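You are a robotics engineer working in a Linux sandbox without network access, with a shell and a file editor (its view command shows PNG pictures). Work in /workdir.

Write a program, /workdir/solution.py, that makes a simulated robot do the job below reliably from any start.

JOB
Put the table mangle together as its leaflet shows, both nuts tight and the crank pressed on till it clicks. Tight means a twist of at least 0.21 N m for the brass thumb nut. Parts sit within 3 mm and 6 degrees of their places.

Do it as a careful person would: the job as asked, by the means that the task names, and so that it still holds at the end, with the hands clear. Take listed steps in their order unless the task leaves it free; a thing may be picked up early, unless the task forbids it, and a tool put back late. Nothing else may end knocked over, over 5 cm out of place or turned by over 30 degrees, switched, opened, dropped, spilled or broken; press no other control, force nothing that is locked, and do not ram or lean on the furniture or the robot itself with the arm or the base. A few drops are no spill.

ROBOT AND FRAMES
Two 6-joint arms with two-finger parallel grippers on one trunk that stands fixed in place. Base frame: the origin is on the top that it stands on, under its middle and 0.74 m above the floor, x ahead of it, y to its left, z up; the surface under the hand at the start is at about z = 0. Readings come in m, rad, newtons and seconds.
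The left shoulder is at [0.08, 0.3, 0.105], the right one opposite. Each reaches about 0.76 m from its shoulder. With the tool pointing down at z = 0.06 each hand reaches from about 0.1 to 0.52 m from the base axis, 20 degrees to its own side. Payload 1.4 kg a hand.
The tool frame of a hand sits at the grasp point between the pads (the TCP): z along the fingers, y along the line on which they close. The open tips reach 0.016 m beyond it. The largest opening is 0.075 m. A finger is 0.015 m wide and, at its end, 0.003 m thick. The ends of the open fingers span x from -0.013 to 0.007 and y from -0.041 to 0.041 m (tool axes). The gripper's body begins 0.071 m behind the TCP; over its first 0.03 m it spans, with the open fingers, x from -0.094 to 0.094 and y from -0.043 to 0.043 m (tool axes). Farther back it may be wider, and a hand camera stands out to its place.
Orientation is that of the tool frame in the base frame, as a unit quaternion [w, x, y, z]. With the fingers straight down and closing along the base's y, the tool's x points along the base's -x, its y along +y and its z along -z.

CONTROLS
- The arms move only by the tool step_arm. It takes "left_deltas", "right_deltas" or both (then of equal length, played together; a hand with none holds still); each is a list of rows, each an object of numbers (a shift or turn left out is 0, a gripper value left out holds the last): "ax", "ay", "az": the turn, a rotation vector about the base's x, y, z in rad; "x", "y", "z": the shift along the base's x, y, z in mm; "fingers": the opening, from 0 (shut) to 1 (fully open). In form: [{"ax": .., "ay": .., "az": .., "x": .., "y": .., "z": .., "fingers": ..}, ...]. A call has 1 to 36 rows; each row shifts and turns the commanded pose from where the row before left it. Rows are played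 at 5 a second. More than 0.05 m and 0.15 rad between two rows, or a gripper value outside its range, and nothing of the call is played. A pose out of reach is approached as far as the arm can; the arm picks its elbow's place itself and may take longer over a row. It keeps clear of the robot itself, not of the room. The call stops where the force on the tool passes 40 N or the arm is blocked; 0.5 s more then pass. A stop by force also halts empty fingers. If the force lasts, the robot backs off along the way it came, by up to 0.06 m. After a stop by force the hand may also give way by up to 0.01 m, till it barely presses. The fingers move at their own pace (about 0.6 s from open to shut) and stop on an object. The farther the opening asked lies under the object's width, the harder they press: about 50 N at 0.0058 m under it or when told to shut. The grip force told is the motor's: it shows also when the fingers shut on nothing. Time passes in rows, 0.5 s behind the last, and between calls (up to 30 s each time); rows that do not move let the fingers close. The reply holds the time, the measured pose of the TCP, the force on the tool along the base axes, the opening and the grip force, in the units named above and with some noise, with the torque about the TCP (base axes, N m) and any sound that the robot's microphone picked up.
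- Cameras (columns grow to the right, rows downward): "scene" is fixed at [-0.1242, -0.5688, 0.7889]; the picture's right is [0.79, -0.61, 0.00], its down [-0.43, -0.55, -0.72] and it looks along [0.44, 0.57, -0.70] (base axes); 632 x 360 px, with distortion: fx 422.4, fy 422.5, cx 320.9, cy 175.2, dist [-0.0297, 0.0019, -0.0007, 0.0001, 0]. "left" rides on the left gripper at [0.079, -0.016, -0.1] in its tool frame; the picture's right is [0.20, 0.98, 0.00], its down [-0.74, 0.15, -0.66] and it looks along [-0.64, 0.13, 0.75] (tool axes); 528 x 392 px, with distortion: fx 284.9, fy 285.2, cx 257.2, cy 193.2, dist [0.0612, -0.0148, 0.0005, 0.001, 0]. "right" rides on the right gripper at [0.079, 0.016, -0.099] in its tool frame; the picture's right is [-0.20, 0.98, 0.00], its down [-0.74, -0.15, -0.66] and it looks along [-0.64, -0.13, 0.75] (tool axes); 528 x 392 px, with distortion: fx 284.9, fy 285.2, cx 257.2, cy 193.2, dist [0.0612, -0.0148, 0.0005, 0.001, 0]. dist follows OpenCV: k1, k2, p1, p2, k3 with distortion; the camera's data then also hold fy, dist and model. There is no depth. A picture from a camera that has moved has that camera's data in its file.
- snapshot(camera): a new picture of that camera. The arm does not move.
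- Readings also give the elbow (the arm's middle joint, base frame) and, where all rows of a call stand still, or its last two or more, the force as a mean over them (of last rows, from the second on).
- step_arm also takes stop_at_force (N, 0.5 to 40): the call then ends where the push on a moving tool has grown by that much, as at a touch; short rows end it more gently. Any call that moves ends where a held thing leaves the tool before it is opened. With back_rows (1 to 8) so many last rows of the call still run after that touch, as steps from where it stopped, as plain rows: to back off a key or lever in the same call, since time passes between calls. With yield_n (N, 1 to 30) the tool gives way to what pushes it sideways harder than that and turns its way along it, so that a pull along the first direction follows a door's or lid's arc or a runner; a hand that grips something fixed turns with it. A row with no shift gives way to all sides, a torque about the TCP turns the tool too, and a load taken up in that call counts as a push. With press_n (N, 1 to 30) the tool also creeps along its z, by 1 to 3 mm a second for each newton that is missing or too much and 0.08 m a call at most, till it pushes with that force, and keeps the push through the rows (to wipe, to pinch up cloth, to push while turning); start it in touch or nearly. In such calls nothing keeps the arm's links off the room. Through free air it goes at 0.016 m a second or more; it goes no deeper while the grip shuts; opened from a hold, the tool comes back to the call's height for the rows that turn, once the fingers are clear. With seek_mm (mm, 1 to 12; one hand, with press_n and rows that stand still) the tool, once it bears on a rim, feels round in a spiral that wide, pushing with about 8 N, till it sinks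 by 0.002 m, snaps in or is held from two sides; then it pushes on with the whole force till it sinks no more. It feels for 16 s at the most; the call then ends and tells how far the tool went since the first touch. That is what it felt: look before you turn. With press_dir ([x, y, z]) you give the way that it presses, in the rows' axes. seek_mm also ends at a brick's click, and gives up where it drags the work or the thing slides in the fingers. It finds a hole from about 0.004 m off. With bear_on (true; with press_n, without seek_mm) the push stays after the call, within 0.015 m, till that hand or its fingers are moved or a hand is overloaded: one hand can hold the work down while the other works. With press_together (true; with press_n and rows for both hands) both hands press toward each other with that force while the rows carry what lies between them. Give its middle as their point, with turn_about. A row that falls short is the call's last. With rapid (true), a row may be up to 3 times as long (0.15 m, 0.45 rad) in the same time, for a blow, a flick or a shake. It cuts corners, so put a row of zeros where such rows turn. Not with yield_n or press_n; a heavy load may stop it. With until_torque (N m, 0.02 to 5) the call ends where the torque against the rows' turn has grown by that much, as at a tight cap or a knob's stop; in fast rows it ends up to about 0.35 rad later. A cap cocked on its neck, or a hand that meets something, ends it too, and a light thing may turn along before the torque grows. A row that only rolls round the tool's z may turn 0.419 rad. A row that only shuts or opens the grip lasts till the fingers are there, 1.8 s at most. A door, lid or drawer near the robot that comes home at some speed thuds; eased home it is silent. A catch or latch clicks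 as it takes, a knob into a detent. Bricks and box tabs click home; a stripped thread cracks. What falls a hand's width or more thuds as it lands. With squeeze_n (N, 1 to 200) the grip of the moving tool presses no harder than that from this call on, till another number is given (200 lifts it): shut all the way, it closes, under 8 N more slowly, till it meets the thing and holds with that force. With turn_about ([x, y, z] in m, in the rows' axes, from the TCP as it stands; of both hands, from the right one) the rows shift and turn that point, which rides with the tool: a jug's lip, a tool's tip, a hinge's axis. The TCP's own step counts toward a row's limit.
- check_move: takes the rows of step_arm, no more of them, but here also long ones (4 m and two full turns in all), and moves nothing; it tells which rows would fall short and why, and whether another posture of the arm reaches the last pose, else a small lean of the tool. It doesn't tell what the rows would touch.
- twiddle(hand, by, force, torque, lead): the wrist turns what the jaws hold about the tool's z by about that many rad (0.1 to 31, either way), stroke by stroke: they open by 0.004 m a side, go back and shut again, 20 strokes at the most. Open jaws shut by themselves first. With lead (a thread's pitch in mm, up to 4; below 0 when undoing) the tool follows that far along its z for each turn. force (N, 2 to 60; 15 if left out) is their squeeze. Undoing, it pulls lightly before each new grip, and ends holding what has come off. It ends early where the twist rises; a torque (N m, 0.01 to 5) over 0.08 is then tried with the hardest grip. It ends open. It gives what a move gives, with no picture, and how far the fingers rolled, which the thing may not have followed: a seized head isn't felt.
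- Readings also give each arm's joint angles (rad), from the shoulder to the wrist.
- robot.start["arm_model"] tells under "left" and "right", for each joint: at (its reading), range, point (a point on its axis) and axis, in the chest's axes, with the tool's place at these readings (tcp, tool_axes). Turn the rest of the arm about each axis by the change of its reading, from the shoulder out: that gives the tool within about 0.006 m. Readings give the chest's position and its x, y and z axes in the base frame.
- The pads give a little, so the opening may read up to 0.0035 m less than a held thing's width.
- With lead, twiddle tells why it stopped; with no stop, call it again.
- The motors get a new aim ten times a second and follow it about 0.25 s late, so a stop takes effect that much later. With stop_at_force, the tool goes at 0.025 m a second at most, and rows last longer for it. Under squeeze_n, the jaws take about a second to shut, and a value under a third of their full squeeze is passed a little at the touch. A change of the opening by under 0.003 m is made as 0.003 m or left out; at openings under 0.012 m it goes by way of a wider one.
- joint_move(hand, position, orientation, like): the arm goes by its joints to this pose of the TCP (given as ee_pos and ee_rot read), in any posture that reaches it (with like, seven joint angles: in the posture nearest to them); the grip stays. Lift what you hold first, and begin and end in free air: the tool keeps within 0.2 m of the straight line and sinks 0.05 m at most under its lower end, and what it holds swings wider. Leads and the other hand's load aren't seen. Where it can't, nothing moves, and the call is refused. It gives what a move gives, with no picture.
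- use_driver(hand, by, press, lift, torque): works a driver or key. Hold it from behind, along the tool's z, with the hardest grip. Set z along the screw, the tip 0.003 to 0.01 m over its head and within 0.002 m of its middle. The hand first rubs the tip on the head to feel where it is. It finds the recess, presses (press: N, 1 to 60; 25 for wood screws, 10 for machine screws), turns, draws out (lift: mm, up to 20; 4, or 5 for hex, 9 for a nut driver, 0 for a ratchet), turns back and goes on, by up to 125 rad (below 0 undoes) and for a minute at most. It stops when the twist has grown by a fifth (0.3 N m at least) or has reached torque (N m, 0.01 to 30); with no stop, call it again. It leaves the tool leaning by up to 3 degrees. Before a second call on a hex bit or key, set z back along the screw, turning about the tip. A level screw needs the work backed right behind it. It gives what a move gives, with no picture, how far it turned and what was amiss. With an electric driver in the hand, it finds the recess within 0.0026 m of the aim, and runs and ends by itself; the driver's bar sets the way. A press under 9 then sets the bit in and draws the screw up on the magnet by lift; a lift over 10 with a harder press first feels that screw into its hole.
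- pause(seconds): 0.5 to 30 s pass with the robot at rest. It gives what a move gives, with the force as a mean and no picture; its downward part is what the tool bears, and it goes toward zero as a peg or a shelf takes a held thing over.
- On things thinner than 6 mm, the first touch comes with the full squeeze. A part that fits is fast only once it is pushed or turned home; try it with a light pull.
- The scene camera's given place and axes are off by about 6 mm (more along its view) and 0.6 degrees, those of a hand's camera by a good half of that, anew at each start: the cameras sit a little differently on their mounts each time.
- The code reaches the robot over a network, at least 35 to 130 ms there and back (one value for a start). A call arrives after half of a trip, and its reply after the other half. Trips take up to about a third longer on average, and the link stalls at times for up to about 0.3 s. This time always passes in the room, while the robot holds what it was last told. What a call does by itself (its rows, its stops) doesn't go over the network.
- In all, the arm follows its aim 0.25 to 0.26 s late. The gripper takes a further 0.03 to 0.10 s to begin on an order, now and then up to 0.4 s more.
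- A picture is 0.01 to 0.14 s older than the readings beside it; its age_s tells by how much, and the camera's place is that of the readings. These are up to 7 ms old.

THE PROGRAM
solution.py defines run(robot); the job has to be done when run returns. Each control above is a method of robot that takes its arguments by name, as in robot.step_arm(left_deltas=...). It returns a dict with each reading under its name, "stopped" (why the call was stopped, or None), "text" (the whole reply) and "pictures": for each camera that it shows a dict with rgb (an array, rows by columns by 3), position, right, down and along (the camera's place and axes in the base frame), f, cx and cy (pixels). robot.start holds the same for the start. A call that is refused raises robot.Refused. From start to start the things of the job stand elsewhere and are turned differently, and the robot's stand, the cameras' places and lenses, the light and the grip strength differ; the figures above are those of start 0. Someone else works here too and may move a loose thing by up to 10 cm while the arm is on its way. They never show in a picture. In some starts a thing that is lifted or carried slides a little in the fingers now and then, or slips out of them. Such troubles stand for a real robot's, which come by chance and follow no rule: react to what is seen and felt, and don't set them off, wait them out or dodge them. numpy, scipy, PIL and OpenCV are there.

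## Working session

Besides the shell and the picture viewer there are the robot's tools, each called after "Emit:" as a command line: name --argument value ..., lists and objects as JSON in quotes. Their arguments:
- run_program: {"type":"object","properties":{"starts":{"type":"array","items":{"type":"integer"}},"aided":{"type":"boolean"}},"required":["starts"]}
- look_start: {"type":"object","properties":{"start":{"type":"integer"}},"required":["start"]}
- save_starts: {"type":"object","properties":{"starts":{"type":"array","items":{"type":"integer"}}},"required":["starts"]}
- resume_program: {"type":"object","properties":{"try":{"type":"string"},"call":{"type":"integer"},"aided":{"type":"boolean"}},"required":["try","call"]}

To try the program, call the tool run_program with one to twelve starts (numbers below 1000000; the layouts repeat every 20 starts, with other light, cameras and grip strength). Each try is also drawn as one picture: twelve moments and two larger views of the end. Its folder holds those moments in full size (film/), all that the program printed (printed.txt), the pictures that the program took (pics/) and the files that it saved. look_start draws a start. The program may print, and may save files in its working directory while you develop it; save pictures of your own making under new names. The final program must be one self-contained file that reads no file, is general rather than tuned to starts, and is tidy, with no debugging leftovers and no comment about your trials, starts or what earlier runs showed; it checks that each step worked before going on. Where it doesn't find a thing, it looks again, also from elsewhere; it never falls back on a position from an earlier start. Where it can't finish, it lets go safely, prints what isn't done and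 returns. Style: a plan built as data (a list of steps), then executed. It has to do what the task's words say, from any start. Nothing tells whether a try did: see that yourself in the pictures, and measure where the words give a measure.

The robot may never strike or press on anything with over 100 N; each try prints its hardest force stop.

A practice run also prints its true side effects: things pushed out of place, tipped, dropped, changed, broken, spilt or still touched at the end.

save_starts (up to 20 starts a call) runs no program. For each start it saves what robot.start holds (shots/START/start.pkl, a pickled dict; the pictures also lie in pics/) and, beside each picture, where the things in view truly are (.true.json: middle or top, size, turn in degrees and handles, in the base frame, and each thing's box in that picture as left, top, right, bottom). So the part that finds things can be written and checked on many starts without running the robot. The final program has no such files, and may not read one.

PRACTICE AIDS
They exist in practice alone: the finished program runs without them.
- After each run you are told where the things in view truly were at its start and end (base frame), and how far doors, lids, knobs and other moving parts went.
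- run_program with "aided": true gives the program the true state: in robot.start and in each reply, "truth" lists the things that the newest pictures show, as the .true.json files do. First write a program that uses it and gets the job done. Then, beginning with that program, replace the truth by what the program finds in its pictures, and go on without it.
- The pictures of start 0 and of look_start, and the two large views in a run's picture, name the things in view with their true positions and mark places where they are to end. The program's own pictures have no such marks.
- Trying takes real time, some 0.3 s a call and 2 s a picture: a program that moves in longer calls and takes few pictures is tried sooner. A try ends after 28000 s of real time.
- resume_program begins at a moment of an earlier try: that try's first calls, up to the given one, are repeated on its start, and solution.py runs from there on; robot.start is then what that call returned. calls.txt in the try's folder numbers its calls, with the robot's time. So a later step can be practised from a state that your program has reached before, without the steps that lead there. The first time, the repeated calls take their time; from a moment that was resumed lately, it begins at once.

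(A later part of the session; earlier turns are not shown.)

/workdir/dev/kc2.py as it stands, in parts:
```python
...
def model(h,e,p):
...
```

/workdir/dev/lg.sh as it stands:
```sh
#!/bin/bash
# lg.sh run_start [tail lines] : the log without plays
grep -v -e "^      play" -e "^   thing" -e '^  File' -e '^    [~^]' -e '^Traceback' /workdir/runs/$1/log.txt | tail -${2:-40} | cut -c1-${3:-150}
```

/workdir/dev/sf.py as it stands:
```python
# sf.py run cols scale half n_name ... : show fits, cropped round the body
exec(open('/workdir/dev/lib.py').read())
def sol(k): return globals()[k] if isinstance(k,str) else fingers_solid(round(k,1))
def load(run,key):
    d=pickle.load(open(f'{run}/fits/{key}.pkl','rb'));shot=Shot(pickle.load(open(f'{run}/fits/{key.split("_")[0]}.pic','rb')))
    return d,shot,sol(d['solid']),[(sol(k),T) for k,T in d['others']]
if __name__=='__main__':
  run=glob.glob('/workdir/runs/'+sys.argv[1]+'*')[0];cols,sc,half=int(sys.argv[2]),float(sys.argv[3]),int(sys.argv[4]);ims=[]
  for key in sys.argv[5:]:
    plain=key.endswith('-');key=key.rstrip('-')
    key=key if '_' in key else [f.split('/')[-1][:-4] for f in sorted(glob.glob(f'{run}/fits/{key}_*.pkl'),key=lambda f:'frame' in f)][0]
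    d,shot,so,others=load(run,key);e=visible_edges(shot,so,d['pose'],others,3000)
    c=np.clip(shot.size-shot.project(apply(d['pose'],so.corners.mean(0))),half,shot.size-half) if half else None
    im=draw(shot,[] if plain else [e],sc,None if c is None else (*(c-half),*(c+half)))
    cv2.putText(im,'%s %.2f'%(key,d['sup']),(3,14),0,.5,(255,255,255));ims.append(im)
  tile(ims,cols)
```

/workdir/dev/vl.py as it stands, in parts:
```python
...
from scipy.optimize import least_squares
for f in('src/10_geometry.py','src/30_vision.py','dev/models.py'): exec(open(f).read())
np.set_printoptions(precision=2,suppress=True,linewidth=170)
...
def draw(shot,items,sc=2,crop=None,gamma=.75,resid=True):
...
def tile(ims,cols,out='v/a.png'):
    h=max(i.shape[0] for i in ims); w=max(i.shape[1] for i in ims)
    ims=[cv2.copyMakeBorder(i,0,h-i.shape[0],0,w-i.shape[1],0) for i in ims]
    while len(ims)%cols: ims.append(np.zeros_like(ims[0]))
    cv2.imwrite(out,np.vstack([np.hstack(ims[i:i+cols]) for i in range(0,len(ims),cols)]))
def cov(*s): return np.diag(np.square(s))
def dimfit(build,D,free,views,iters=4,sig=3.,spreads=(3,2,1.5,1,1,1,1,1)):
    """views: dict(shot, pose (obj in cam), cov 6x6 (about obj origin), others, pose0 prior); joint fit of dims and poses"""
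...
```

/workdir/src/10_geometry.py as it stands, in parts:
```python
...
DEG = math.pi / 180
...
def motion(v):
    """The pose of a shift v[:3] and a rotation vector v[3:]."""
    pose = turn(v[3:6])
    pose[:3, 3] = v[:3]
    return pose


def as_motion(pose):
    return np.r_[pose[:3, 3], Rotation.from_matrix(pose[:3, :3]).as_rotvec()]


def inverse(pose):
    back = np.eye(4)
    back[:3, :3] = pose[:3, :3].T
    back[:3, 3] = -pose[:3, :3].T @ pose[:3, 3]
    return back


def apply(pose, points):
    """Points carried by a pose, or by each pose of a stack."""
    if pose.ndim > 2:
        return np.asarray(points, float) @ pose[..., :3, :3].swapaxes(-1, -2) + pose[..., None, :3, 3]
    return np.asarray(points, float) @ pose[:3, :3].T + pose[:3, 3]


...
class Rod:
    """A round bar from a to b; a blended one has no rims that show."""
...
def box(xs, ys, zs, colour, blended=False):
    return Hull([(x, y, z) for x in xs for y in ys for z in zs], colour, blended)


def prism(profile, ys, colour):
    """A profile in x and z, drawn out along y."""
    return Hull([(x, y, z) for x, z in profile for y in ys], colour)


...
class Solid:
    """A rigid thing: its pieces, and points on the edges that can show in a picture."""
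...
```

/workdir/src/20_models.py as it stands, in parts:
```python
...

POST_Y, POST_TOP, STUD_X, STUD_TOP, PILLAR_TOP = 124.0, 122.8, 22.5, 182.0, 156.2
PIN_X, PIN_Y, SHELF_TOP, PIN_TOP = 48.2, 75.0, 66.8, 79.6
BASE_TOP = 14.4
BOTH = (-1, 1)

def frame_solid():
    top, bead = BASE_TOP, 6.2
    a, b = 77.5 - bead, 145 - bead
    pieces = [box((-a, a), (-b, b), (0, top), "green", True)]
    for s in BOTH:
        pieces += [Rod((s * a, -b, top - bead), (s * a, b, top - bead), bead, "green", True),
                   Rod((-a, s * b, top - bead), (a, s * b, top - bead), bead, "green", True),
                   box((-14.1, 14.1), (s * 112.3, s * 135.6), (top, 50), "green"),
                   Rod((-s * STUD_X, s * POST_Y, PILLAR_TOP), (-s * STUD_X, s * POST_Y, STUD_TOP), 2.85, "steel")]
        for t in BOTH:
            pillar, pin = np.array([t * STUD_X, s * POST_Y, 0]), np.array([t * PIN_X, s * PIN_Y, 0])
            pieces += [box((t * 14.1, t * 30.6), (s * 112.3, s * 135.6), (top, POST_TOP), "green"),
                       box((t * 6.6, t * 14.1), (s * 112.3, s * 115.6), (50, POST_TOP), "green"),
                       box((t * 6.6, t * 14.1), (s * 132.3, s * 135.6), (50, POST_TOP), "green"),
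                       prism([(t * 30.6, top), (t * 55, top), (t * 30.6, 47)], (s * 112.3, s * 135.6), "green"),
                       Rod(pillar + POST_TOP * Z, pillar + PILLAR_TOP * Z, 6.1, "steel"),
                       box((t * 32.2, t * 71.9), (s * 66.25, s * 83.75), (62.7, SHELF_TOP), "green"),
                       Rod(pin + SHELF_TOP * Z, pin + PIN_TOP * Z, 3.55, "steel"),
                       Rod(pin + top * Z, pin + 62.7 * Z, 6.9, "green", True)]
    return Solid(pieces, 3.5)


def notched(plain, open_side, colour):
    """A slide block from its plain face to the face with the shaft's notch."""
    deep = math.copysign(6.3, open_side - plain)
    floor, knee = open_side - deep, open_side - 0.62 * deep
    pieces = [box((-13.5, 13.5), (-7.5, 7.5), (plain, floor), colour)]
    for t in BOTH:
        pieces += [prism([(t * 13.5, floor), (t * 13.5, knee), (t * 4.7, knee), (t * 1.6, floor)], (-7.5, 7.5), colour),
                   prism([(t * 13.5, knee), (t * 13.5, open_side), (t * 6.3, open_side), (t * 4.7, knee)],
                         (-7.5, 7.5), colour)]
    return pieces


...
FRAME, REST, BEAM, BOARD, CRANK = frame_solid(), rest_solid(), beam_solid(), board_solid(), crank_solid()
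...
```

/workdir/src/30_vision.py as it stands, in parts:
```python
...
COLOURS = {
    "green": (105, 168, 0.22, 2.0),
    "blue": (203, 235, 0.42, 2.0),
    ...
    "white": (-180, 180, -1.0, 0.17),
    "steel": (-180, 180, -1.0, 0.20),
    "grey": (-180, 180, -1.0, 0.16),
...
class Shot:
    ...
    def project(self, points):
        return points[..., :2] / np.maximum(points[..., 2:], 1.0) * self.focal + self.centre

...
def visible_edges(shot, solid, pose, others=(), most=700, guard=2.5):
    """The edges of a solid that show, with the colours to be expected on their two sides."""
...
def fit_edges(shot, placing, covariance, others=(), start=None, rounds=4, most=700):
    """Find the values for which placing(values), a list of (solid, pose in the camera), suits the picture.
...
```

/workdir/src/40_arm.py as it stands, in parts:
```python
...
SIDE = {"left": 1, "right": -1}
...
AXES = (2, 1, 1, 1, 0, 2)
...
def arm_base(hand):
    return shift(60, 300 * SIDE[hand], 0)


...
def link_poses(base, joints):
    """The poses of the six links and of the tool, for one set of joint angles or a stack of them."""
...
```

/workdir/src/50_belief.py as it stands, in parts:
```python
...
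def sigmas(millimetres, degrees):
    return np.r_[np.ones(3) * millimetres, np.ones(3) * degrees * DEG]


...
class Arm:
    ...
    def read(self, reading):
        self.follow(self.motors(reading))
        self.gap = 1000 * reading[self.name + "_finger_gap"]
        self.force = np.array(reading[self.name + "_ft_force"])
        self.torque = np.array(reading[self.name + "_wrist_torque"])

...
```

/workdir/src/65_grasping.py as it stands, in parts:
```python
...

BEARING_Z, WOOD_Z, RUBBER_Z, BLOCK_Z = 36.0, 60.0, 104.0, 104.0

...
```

```bash
cd /workdir; export OMP_NUM_THREADS=1
grep -v "^      play" runs/012_start5/log.txt | head -18 | cut -c1-120; python3 dev/sf.py 012_start5 3 1 0 $(grep " r frame" runs/012_start5/log.txt | head -6 | awk '{print substr($1,2)"_frame"}')
```

```text
    #4 l left sup 0.80 n 167 fit [ 0.4  1.6 -0.7] [ 0.  -0.3  0.3] d 128
    #6 l left sup 0.72 n 171 fit [-0.5  0.1  0.5] [-0.1 -0.2 -0.1] d 128
    #8 l left sup 0.68 n 170 fit [-0.4  0.1  0.6] [-0.   0.  -0.1] d 129
    #14 r right sup 0.77 n 169 fit [ 2.9 -1.7 -3.5] [ 0.  -0.3 -0.1] d 124
    #16 r right sup 0.73 n 172 fit [-0.6 -0.2  0.5] [ 0.2 -0.1  0.3] d 125
    #18 r right sup 0.74 n 172 fit [-0.8 -0.2  1. ] [ 0.1 -0.   0.2] d 125
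    #20 l frame sup 0.50 n 919 fit [  2.4 -13.3  18.6] [-4.9 -2.5  1.4] d 338
    #23 l frame sup 0.30 n 611 fit [-2.3 -0.3  5.6] [ 0.7 -2.  -0.4] d 271
    #25 l frame sup 0.21 n 784 fit [-2.2 -3.5 -1.1] [-0.4  0.7 -0.7] d 291
    #27 l frame sup 0.52 n 1029 fit [-1.4  1.9 -6.4] [ 0.3 -0.4 -0.6] d 365
    #30 l frame sup 0.52 n 1041 fit [-0.3 -1.  -0.8] [ 0.4 -0.  -0.2] d 350
    #33 r frame sup 0.42 n 784 fit [ 14.6 -15.4 -16.6] [-5.1  0.  -0.2] d 343
    #36 r frame sup 0.31 n 1001 fit [-7.2  7.4  0.7] [-0.   2.5  1.8] d 323
    #38 r frame sup 0.45 n 571 fit [-6.6  1.4  4.4] [ 0.1 -0.1  0.9] d 302
    #41 r frame sup 0.36 n 867 fit [2.5 2.  4.6] [-0.2 -0.2  0.3] d 296
    #44 r frame sup 0.44 n 878 fit [-0.6  1.5 -0.4] [ 0.2 -0.1  0.1] d 322
   thing frame [446.6 106.7  -0. ] [ 0.  -0.   2.1]
   thing bearing [ 265. -242.    4.] [ 0.  0. 98.]
```

View /workdir/v/a.png

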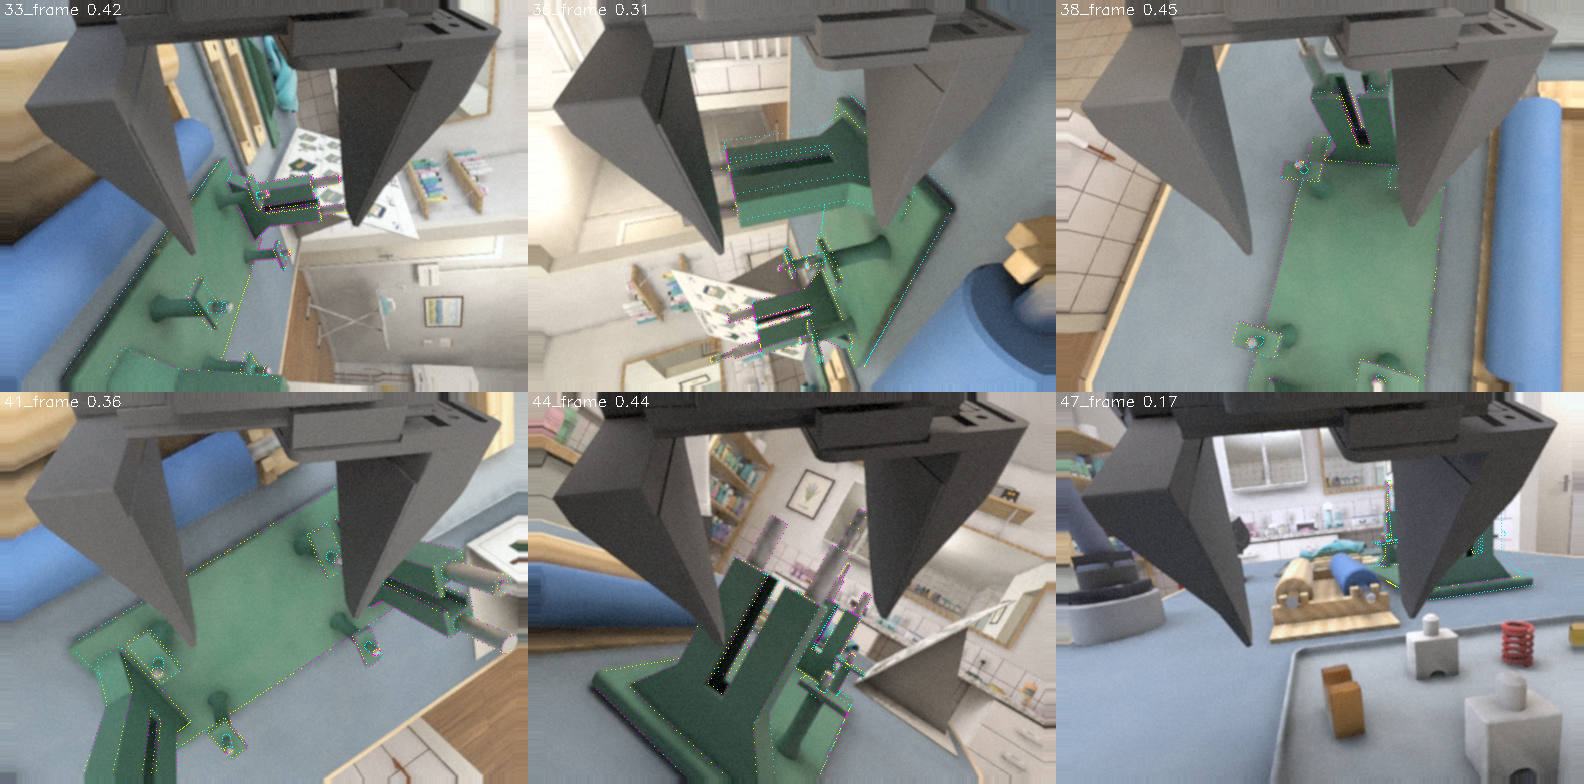

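```bash
cd /workdir; export OMP_NUM_THREADS=1; cat dev/vl.py | sed -n 20,61p; for s in 0 2; do grep " frame sup" runs/012_start$s/log.txt | awk '{printf "%s:%s:%s:%s ", $1,$5,$7,$NF}'; echo; done
```

```text
    ims=[cv2.copyMakeBorder(i,0,h-i.shape[0],0,w-i.shape[1],0) for i in ims]
    while len(ims)%cols: ims.append(np.zeros_like(ims[0]))
    cv2.imwrite(out,np.vstack([np.hstack(ims[i:i+cols]) for i in range(0,len(ims),cols)]))
def cov(*s): return np.diag(np.square(s))
def dimfit(build,D,free,views,iters=4,sig=3.,spreads=(3,2,1.5,1,1,1,1,1)):
    """views: dict(shot, pose (obj in cam), cov 6x6 (about obj origin), others, pose0 prior); joint fit of dims and poses"""
    D=dict(D);D0=dict(D)
    for it in range(iters):
        S=build(D);Sp=[build({**D,k:D[k]+.01}) for k in free];A=[];n=len(free);N=n+6*len(views)
        H=np.zeros((N,N));b=np.zeros(N);sup=[]
        for vi,v in enumerate(views):
            sh=v['shot'];T=v['pose'];Sv=S;Spv=Sp
            if 'wrap' in v: Sv=v['wrap'](S);Spv=[v['wrap'](q) for q in Sp]
            e=visible_edges(sh,Sv,T,v.get('others',()),2000)
            if len(e.points)<5: continue
            J=np.zeros((len(e.points),N))
            for k,q in enumerate(Spv):
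                P=e.points.copy()
                for o in np.unique(e.owners):
                    a,c=Sv.pieces[o].corners,q.pieces[o].corners
                    if np.abs(a-c).max()<1e-9: continue
                    m=e.owners==o
                    if isinstance(Sv.pieces[o],Rod):
                        M=np.linalg.lstsq(np.c_[a,np.ones(len(a))],c,rcond=None)[0];P[m]=np.c_[P[m],np.ones(m.sum())]@M
                    else:
                        ii,jj=np.triu_indices(len(a),1);sd=a[jj]-a[ii];t=((P[m][:,None]-a[ii])*sd).sum(2)/np.maximum((sd*sd).sum(1),1e-9)
                        dd=np.linalg.norm(a[ii]+np.clip(t,0,1)[...,None]*sd-P[m][:,None],axis=2);bb=dd.argmin(1);t=t[np.arange(len(bb)),bb][:,None]
                        P[m]=c[ii[bb]]*(1-t)+c[jj[bb]]*t
                J[:,k]=((sh.project(apply(T,P))-e.pixels)*e.normals).sum(1)/.01
            for k in range(6):
                J[:,n+6*vi+k]=((sh.project(apply(T@motion(np.eye(6)[k]*1e-4),e.points))-e.pixels)*e.normals).sum(1)/1e-4
            pl,pk=edge_profiles(sh,e,8);sp=spreads[it];t,w=pick_peaks(pl,pk,np.zeros(len(pl)),sp*1.2);sup.append((w*(abs(t)<1)).mean());w=w/(1+(t/(.7*sp))**2)/.5
            H+=J.T@(J*w[:,None]);b+=J.T@(w*t)
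        for vi,v in enumerate(views):
            s=slice(n+6*vi,n+6*vi+6);Pi=np.linalg.inv(v['cov']);H[s,s]+=Pi;b[s]-=Pi@as_motion(inverse(v.setdefault('pose0',v['pose']))@v['pose'])
        for k,f in enumerate(free): H[k,k]+=1/sig**2;b[k]-=(D[f]-D0[f])/sig**2
        x=np.linalg.solve(H,b)
        for k,f in enumerate(free): D[f]+=x[k]
        for vi,v in enumerate(views): v['pose']=v['pose']@motion(x[n+6*vi:n+6*vi+6])
    sd=np.sqrt(np.diag(np.linalg.inv(H)))
    print('support',np.round(sup,2));print(' '.join(f'{f}={D[f]:.2f}({sd[k]:.2f})' for k,f in enumerate(free)))
    return D
#21:0.50:758:331 #24:0.53:936:299 #27:0.51:900:368 #29:0.52:979:321 #31:0.60:839:278 #34:0.57:776:330 #37:0.55:998:306 #39:0.57:656:320 #42:0.49:1054:360 #44:0.51:984:335 #60:0.38:388:196 #66:0.44:394:198 #68:0.38:428:164 #70:0.36:444:155 #72:0.35:299:144 #80:0.45:509:164 #83:0.47:168:276 #85:0.47:228:252 #87:0.47:286:247 #94:0.44:312:236 #97:0.56:194:272 #112:0.42:382:194 #117:0.43:402:202 #122:0.40:463:188 #124:0.48:397:171 #126:0.43:322:159 #134:0.46:514:186 #137:0.41:358:301 #139:0.42:347:278 #141:0.41:355:273 #146:0.44:350:257 #149:0.44:354:300 #151:0.58:215:311 #153:0.55:172:302 #155:0.73:76:295 #159:0.60:210:311 #163:0.58:296:291 #165:0.60:187:239 #167:0.62:179:234 #171:0.47:123:173 #174:0.54:492:303 #177:0.26:90:253 #179:0.33:52:245 #181:0.28:45:234 #185:0.27:74:251 #189:0.47:257:296 #191:0.62:169:242 #193:0.63:172:240 #203:0.54:130:203 #206:0.45:369:296 
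#20:0.50:612:307 #23:0.57:994:323 #25:0.62:492:306 #28:0.59:825:367 #30:0.52:826:323 #33:0.54:776:331 #36:0.61:1105:368 #38:0.63:947:336 #41:0.55:984:335 #43:0.61:802:363 #56:0.47:362:295 #58:0.48:333:290 #60:0.57:314:264 #67:0.56:312:258 #70:0.47:397:300 #84:0.46:394:200 #91:0.47:429:207 #94:0.42:469:187 #96:0.47:391:173 #98:0.43:305:159 #104:0.48:497:183 #106:0.44:327:304 #108:0.49:302:280 #110:0.51:298:277 #114:0.50:297:269 #117:0.48:359:309 #119:0.63:210:301 #121:0.66:159:295 #123:0.70:116:287 #131:0.65:206:301 #135:0.58:235:293 #137:0.61:190:240 #139:0.63:182:236 #149:0.60:184:232 #151:0.60:179:237 #153:0.63:170:242 #155:0.60:169:238 #165:0.56:172:237 #167:0.60:169:242 #169:0.59:163:246 #171:0.58:166:242 #181:0.57:158:241 
```

```bash
cd /workdir; export OMP_NUM_THREADS=1; cat > dev/frfit.py <<'E'
exec(open('/workdir/dev/sf.py').read().split("if __name__")[0])
src=open('/workdir/dev/vl.py').read();exec(src[src.index('def dimfit'):])
D=dict(top=14.4,bead=6.2,bx=77.5,by=145,ci=14.1,co=30.6,yi=112.3,yo=135.6,pt=122.8,lip=6.6,lt=3.3,lz=50,gx=55,gz=47,gt=0.01,pr=6.1,ptop=156.2,sr=2.85,sx=22.5,s0=32.2,s1=71.9,sw=8.75,sb=62.7,st=66.8,px=48.2,py=75,pinr=3.55,pint=79.6,leg=6.9)
def build(D):
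    g=type('o',(),D);top,bead=g.top,g.bead;a,b=g.bx-bead,g.by-bead
    P=[box((-a,a),(-b,b),(0,top),'green',True)]
    for s in BOTH:
        P+=[Rod((s*a,-b,top-bead),(s*a,b,top-bead),bead,'green',True),Rod((-a,s*b,top-bead),(a,s*b,top-bead),bead,'green',True),
            box((-g.ci,g.ci),(s*g.yi,s*g.yo),(top,g.lz),'green'),Rod((-s*g.sx,s*124,g.ptop),(-s*g.sx,s*124,182),g.sr,'steel')]
        for t in BOTH:
            pil,pin=np.array([t*g.sx,s*124,0]),np.array([t*g.px,s*g.py,0])
            P+=[box((t*g.ci,t*g.co),(s*g.yi,s*g.yo),(top,g.pt),'green'),box((t*g.lip,t*g.ci),(s*g.yi,s*(g.yi+g.lt)),(g.lz,g.pt),'green'),box((t*g.lip,t*g.ci),(s*(g.yo-g.lt),s*g.yo),(g.lz,g.pt),'green'),
                prism([(t*g.co,top),(t*g.gx,top),(t*g.co,g.gz)],(s*(g.yi+g.gt),s*(g.yo-g.gt)),'green'),Rod(pil+g.pt*Z,pil+g.ptop*Z,g.pr,'steel'),
                box((t*g.s0,t*g.s1),(s*(g.py-g.sw),s*(g.py+g.sw)),(g.sb,g.st),'green'),Rod(pin+g.st*Z,pin+g.pint*Z,g.pinr,'steel'),Rod(pin+top*Z,pin+g.sb*Z,g.leg,'green',True)]
    return Solid(P,3.5)
V=[]
for run,ns in (('012_start0',(21,24,27,29,31,34,37,39,42,44,66,68,70,72,80)),('012_start2',(20,23,25,28,30,33,36,38,41,43,56,58,60))):
    for n in ns:
        d,shot,so,others=load('/workdir/runs/'+run,f'{n}_frame');V.append(dict(shot=shot,pose=d['pose'],others=others,cov=cov(5,5,5,.03,.03,.03)))
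D=dimfit(build,D,list(D),V,5,spreads=(2.5,2,1.5,1.2,1,1))
S=build(D);pickle.dump((D,[v['pose'] for v in V]),open('/tmp/fr.pkl','wb'))
tile([draw(V[k]['shot'],[visible_edges(V[k]['shot'],S,V[k]['pose'],V[k]['others'],3000)],2.2,(80,60,450,392)) for k in (3,8,21,24)],2)
E
time python3 dev/frfit.py
```

```text
support [0.49 0.55 0.48 0.51 0.6  0.57 0.55 0.58 0.49 0.5  0.55 0.4  0.38 0.41 0.47 0.51 0.57 0.6  0.57 0.5  0.53 0.59 0.62 0.54 0.61 0.49 0.5  0.59]
top=15.43(0.10) bead=6.54(0.07) bx=77.79(0.04) by=145.20(0.08) ci=14.55(0.06) co=30.53(0.03) yi=112.30(0.03) yo=135.63(0.04) pt=122.62(0.08) lip=6.76(0.02) lt=3.12(0.04) lz=48.98(0.14) gx=55.11(0.07) gz=47.02(0.15) gt=-0.04(0.04) pr=6.08(0.02) ptop=156.03(0.07) sr=2.67(0.03) sx=22.46(0.03) s0=32.13(0.05) s1=71.70(0.05) sw=8.77(0.02) sb=62.48(0.09) st=66.66(0.09) px=47.93(0.04) py=74.97(0.03) pinr=3.71(0.02) pint=79.50(0.09) leg=6.84(0.03)
real	0m30.647s
user	0m30.372s
sys	0m0.368s
```

View /workdir/v/a.png

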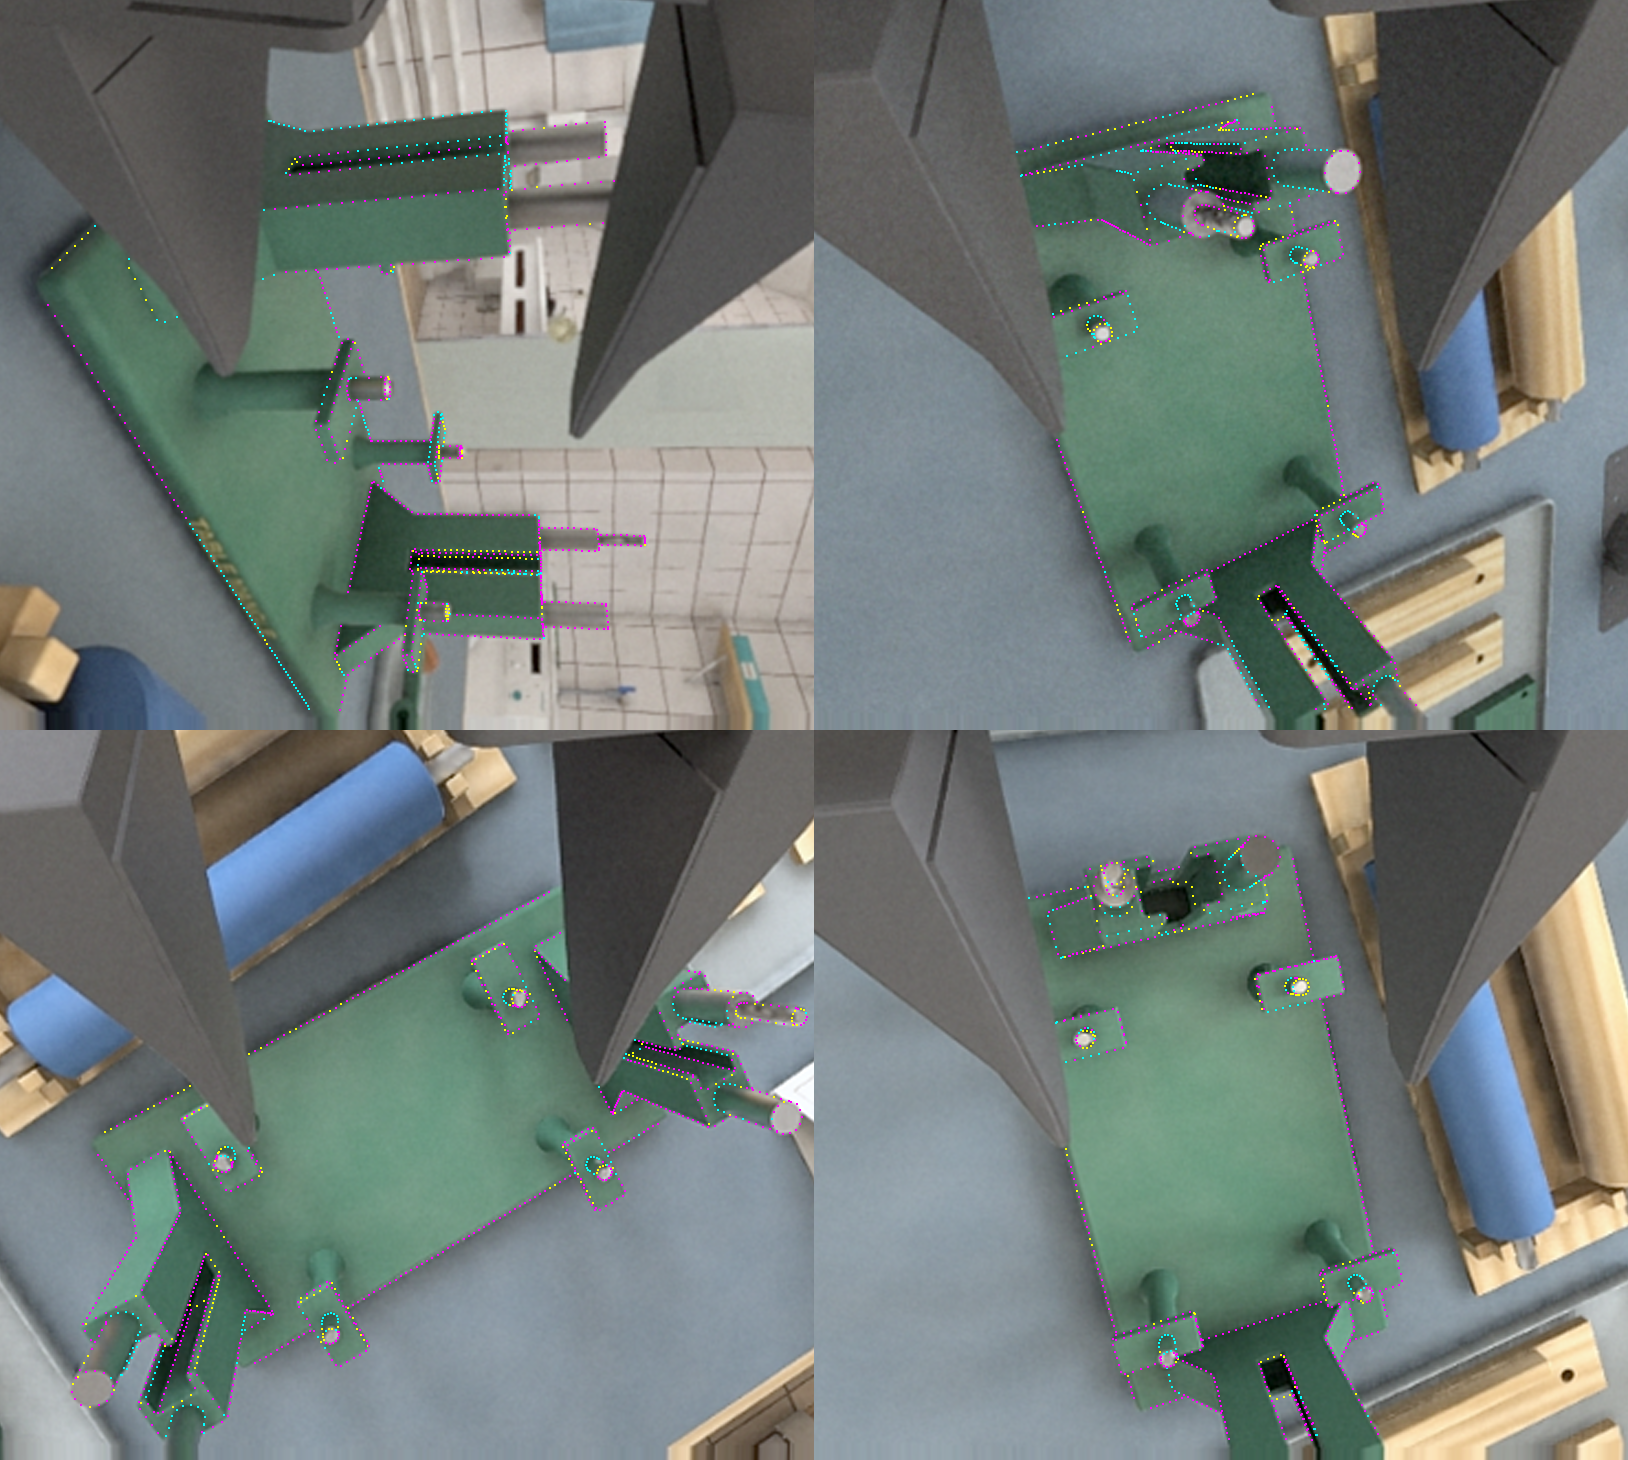

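```bash
cd /workdir; export OMP_NUM_THREADS=1; cat > dev/sub.py <<'E'
def sub(f,a,b,n=1):
    f='/workdir/'+f;s=open(f).read();assert a in s,(f,a);open(f,'w').write(s.replace(a,b,n))
def between(f,a,b,new):
    f='/workdir/'+f;s=open(f).read();i=s.index(a);j=s.index(b,i+1) if b else len(s);open(f,'w').write(s[:i]+new+s[j:])
E
python3 - <<'E'
exec(open('/workdir/dev/sub.py').read())
f='src/20_models.py'
sub(f,'124.0, 122.8, 22.5, 182.0, 156.2','124.0, 122.6, 22.5, 182.0, 156.0')
sub(f,'48.2, 75.0, 66.8, 79.6','48.0, 75.0, 66.6, 79.5');sub(f,'BASE_TOP = 14.4','BASE_TOP = 14.0')
between(f,'def frame_solid','def notched','''def frame_solid():
    top, bead = BASE_TOP, 6.5
    a, b = 77.7 - bead, 145.1 - bead
    pieces = [box((-a, a), (-b, b), (0, top), "green", True)]
    for s in BOTH:
        pieces += [Rod((s * a, -b, 8.9), (s * a, b, 8.9), bead, "green", True),
                   Rod((-a, s * b, 8.9), (a, s * b, 8.9), bead, "green", True),
                   box((-14.5, 14.5), (s * 112.3, s * 135.6), (top, 49), "green"),
                   Rod((-s * STUD_X, s * POST_Y, PILLAR_TOP), (-s * STUD_X, s * POST_Y, STUD_TOP), 2.7, "steel")]
        for t in BOTH:
            pillar, pin = np.array([t * STUD_X, s * POST_Y, 0]), np.array([t * PIN_X, s * PIN_Y, 0])
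            pieces += [box((t * 14.5, t * 30.5), (s * 112.3, s * 135.6), (top, POST_TOP), "green"),
                       box((t * 6.7, t * 14.5), (s * 112.3, s * 115.4), (49, POST_TOP), "green"),
                       box((t * 6.7, t * 14.5), (s * 132.5, s * 135.6), (49, POST_TOP), "green"),
                       prism([(t * 30.5, top), (t * 56, top), (t * 30.5, 47)], (s * 112.3, s * 135.6), "green"),
                       Rod(pillar + POST_TOP * Z, pillar + PILLAR_TOP * Z, 6.1, "steel"),
                       box((t * 32.1, t * 71.7), (s * 66.25, s * 83.75), (62.5, SHELF_TOP), "green"),
                       Rod(pin + SHELF_TOP * Z, pin + (PIN_TOP - 2) * Z, 3.7, "steel", True),
                       Rod(pin + (PIN_TOP - 2) * Z, pin + PIN_TOP * Z, 2.9, "steel"),
                       Rod(pin + top * Z, pin + 62.5 * Z, 6.85, "green", True)]
    return Solid(pieces, 3.5)


''')
f='src/30_vision.py'
sub(f,'"green": (105, 168, 0.22, 2.0)','"green": (88, 175, 0.09, 2.0)');sub(f,'"steel": (-180, 180, -1.0, 0.20)','"steel": (-180, 180, -1.0, 0.45)')
sub('src/65_grasping.py','36.0, 60.0, 104.0, 104.0','34.0, 58.0, 102.0, 102.0')
E
cat > dev/bench.py <<'E'
exec(open('/workdir/dev/sf.py').read().split("if __name__")[0])
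V=[]
for run,ns in (('012_start0',(21,24,27,29,31,34,37,39,42,44)),('012_start2',(20,23,25,28,30,33,36,38,41,43)),('012_start5',(20,27,30,44))):
    for n in ns:
        d,shot,so,others=load('/workdir/runs/'+run,f'{n}_frame');f=fit_edges(shot,lambda v:[(FRAME,d['pose']@motion(v))],cov(1,1,1,.005,.005,.005),others,most=1200)
        V.append((shot,d['pose']@motion(f.values),others,f.support))
print(np.array([v[3] for v in V]))
g=np.random.default_rng(0);t0=time.time();res=[]
for shot,T,others,sup in V:
    for rep in range(3):
        sg=sigmas(9,2.6);P=motion(g.normal(size=6)*sg)@T
        A=np.array([as_motion(inverse(P)@motion(e*1e-5)@P)/1e-5 for e in np.eye(6)]).T
        f=fit_edges(shot,lambda v:[(FRAME,P@motion(v))],A@np.diag(sg**2)@A.T,others,most=1200)
        Q=P@motion(f.values);res.append((np.abs(shot.project(apply(Q,FRAME.middles))-shot.project(apply(T,FRAME.middles))).mean(),f.support,sup))
res=np.array(res);bad=res[:,0]>.8;print('fail',bad.sum(),len(res),'time',(time.time()-t0)/len(res));print(res[bad].T)
E
python3 dev/bench.py
```

```text
[0.56 0.59 0.55 0.63 0.67 0.63 0.61 0.67 0.62 0.64 0.68 0.64 0.62 0.63 0.65 0.62 0.66 0.69 0.65 0.66 0.57 0.59 0.58 0.57]
fail 4 72 time 0.1259563234117296
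[[22.06 22.93 33.88  8.17]
 [ 0.2   0.09  0.1   0.24]
 [ 0.62  0.63  0.66  0.57]]
```

```bash
cd /workdir; export OMP_NUM_THREADS=1; cat > dev/stf.py <<'E'
exec(open('/workdir/dev/lib.py').read())
def jac(hand,q):
    P=link_poses(arm_base(hand),q);t=P[-1][:3,3]
    return np.array([np.r_[np.cross(P[k][:3,AXES[k]],t-P[k][:3,3])/1e3,P[k][:3,AXES[k]]] for k in range(6)])
for run in sys.argv[1:]:
  L=[l.split() for l in open(f'/workdir/runs/{run}/stiff.txt')]
  for hand in SIDE:
    D=np.array([[float(x) for x in l[1:]] for l in L if l[0]==hand])
    tau=np.array([jac(hand,d[6:12])@d[12:18] for d in D]);e=(D[:,6:12]-D[:,:6])/DEG
    fits=[np.polyfit(tau[:,k],e[:,k],1) for k in range(6)]
    print(run,hand,len(D),'deg/Nm',np.array(fits)[:,0],'off',np.array(fits)[:,1],'res',np.array([np.std(np.polyval(fits[k],tau[:,k])-e[:,k]) for k in range(6)]),'sd tau',tau.std(0))
    if hand=='left' and run.endswith('0'):
        for t,x,d in list(zip(tau,e,D))[-32:]: print('   tau',t,'e',x,'F',d[12:15])
E
python3 dev/stf.py 012_start0 012_start2 012_start5
```

```text
012_start0 left 62 deg/Nm [0.17 0.43 0.35 0.25 4.08 2.06] off [-0.03  0.15  0.29  1.26  0.04 -0.08] res [0.25 0.53 0.62 1.9  0.75 0.37] sd tau [0.44 1.09 1.2  0.77 0.21 0.16]
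   tau [ 0.   -0.2   0.2   0.27  0.    0.01] e [-0.21 -0.22 -0.35  0.37 -0.35 -0.24] F [-0.5  1.3  0.7]
   tau [ 0.04  1.83  1.4   0.04 -0.03 -0.01] e [-0.03  1.37  1.38 -0.18 -0.4  -0.11] F [ 0.1 -0.1 -5.5]
   tau [ 0.53  1.92  1.66  0.63  0.06 -0.1 ] e [ 0.06  0.71  1.57  1.82  0.95 -0.78] F [ 0.   1.4 -4.5]
   tau [-0.04  2.21  1.34  0.16  0.33 -0.04] e [ 0.03  1.39  1.83  2.18  1.66 -0.66] F [ 1.3 -1.  -4.4]
   tau [ 0.6   2.26  2.21  1.06  0.08 -0.16] e [ 0.09  0.64  2.13  2.36  1.84 -0.6 ] F [-0.9  2.3 -5.5]
   tau [-0.11  1.81  0.85 -0.08  0.27 -0.01] e [-0.02  1.58  0.89  2.97  1.96 -0.59] F [ 1.8 -1.7 -3.6]
   tau [-0.14  2.56  3.05  1.53  0.37 -0.29] e [ 0.02  1.42  1.37  2.57  1.72 -0.45] F [-3.7  2.5 -6.1]
   tau [ 0.49  2.1   3.03  1.74  0.04 -0.19] e [-0.21  0.64  1.64  2.25  1.36 -0.15] F [-3.8  4.4 -5.1]
   tau [-0.33  1.57  1.16  0.31  0.35 -0.08] e [-0.07  0.7   1.23  2.37  1.57 -0.44] F [-0.2 -0.6 -3.4]
   tau [ 0.43  1.47  1.1   0.38 -0.02  0.  ] e [ 0.    0.89  1.02  2.73  1.19 -0.44] F [ 0.8  0.5 -3. ]
   tau [ 0.28  0.75  1.24  0.89 -0.05 -0.14] e [-0.07 -0.89  1.47 -0.94  0.14 -0.16] F [-2.1  2.3 -2.6]
   tau [ 0.16 -0.36 -0.67 -0.41 -0.1   0.06] e [ 0.17 -0.01  0.03 -0.24 -0.18  0.27] F [ 1.3 -1.1  0.9]
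   tau [ 0.42 -0.77 -1.28 -0.73 -0.18  0.1 ] e [-0.02 -0.67  0.19 -0.57 -0.52  0.13] F [ 2.5 -1.7  1.9]
   tau [ 0.22 -0.24 -0.08  0.11 -0.12  0.03] e [-0.07 -0.45  0.04 -0.03 -0.6   0.04] F [0.3 0.6 0.8]
   tau [ 0.26 -0.36 -1.27 -0.91 -0.11  0.15] e [-0.2  -0.32 -0.13  0.07 -0.01  0.13] F [ 2.9 -2.8  0.5]
   tau [ 0.09 -0.44 -0.59 -0.25 -0.04 -0.02] e [-0.06 -0.32 -0.01  0.01  0.03 -0.03] F [ 0.7 -0.8  1.1]
   tau [-0.04  2.64  2.1   0.27  0.06 -0.04] e [-0.01  1.79  1.44  0.02 -0.19  0.  ] F [-0.6  0.6 -7.2]
   tau [-1.84  3.48  3.44  1.76  0.85 -0.68] e [-1.33  1.39  0.67  1.46  5.24 -2.36] F [-6.3 -0.8 -8. ]
   tau [-1.06  1.45 -0.7  -1.57  0.61  0.17] e [ 0.14  1.78  2.05  2.41  2.19 -0.75] F [ 5.4 -6.6 -1. ]
   tau [-0.25  1.96  0.24 -0.86  0.22  0.17] e [ 0.31  1.81  1.73  3.22  1.41 -0.45] F [ 4.4 -4.  -2.7]
   tau [-0.71  1.28 -0.65 -1.11  0.36  0.25] e [ 0.17  1.53  0.78  3.71  1.37 -0.44] F [ 4.8 -5.5 -1.5]
   tau [-0.47  0.48  0.74  0.62  0.   -0.02] e [ 0.15  0.47  0.4   4.78  0.61 -0.29] F [-1.9 -0.1 -0.5]
   tau [-0.19  0.2   0.36  0.51 -0.22  0.13] e [-0.26  0.38  0.42  4.73 -0.57  0.16] F [-0.8 -0.2  0.6]
   tau [-0.05 -0.29  0.08  0.36 -0.15  0.19] e [-0.14  0.28  0.44  4.81 -1.03  0.35] F [-0.8  0.7  1.1]
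   tau [-0.25 -0.21 -0.06  0.24 -0.14  0.31] e [-0.08  0.22  0.31  5.11 -1.34  0.51] F [-0.3 -0.1  1.2]
   tau [-0.81 -0.86 -0.58  0.08  0.    0.23] e [-0.09  0.02  0.46  5.1  -1.71  0.78] F [-1.2 -1.   2.6]
   tau [-0.6  -2.42 -1.63 -0.04 -0.23  0.47] e [-0.12 -0.55 -0.8   6.45 -2.15  1.  ] F [-1.2  0.   6.3]
   tau [-0.57 -0.53 -0.13  0.33 -0.04  0.3 ] e [ 0.04 -0.1   0.11  4.84 -2.03  1.41] F [-1.4  0.   1.8]
   tau [ 0.11 -0.49  0.25  0.62 -0.23  0.25] e [-0.04  0.05  0.08  5.09 -1.64  1.06] F [-1.5  1.9  1.5]
   tau [ 0.42  2.11  1.61  0.43  0.1  -0.03] e [ 0.45  1.82  1.44  3.33  0.36 -0.19] F [ 0.8  0.6 -4.7]
   tau [-0.3   0.55 -0.03 -0.23  0.31  0.13] e [ 0.29  1.54  0.43  4.39  1.26 -0.23] F [ 1.4 -1.4 -1. ]
   tau [ 0.48  1.22  1.88  1.29 -0.06 -0.23] e [-0.11 -0.59  0.71 -0.34  0.34 -0.08] F [-2.9  3.4 -4. ]
012_start0 right 55 deg/Nm [-0.06  0.09  0.08 -0.01  0.66 -0.01] off [-0.19  0.02 -0.04  0.2  -0.31 -0.03] res [0.43 0.41 0.34 0.42 0.43 0.21] sd tau [0.39 0.58 1.01 0.77 0.13 0.13]
012_start2 left 73 deg/Nm [ 0.06  0.48  0.38 -0.08  1.26  3.45] off [ 0.03  0.14  0.    0.33  0.27 -0.18] res [0.25 0.45 0.49 0.84 0.63 0.51] sd tau [0.43 0.87 0.93 0.61 0.19 0.12]
012_start2 right 36 deg/Nm [0.22 0.17 0.24 0.21 0.47 0.02] off [-0.02  0.09 -0.14  0.06  0.06  0.04] res [0.23 0.44 0.4  0.6  0.37 0.29] sd tau [0.35 0.62 0.97 0.65 0.15 0.1 ]
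012_start5 left 8 deg/Nm [ 0.94  0.01  0.21 -0.19 -2.61  1.9 ] off [ 0.14  0.   -0.26  0.3   0.55 -0.22] res [0.41 0.3  0.21 0.35 0.64 0.45] sd tau [0.27 0.57 0.91 0.6  0.18 0.09]
012_start5 right 30 deg/Nm [-0.04 -0.03  0.07 -0.09  0.84 -0.22] off [ 0.06  0.01 -0.04  0.23  0.16  0.06] res [0.42 0.45 0.31 0.39 0.46 0.27] sd tau [0.4  0.48 0.85 0.64 0.15 0.1 ]
```

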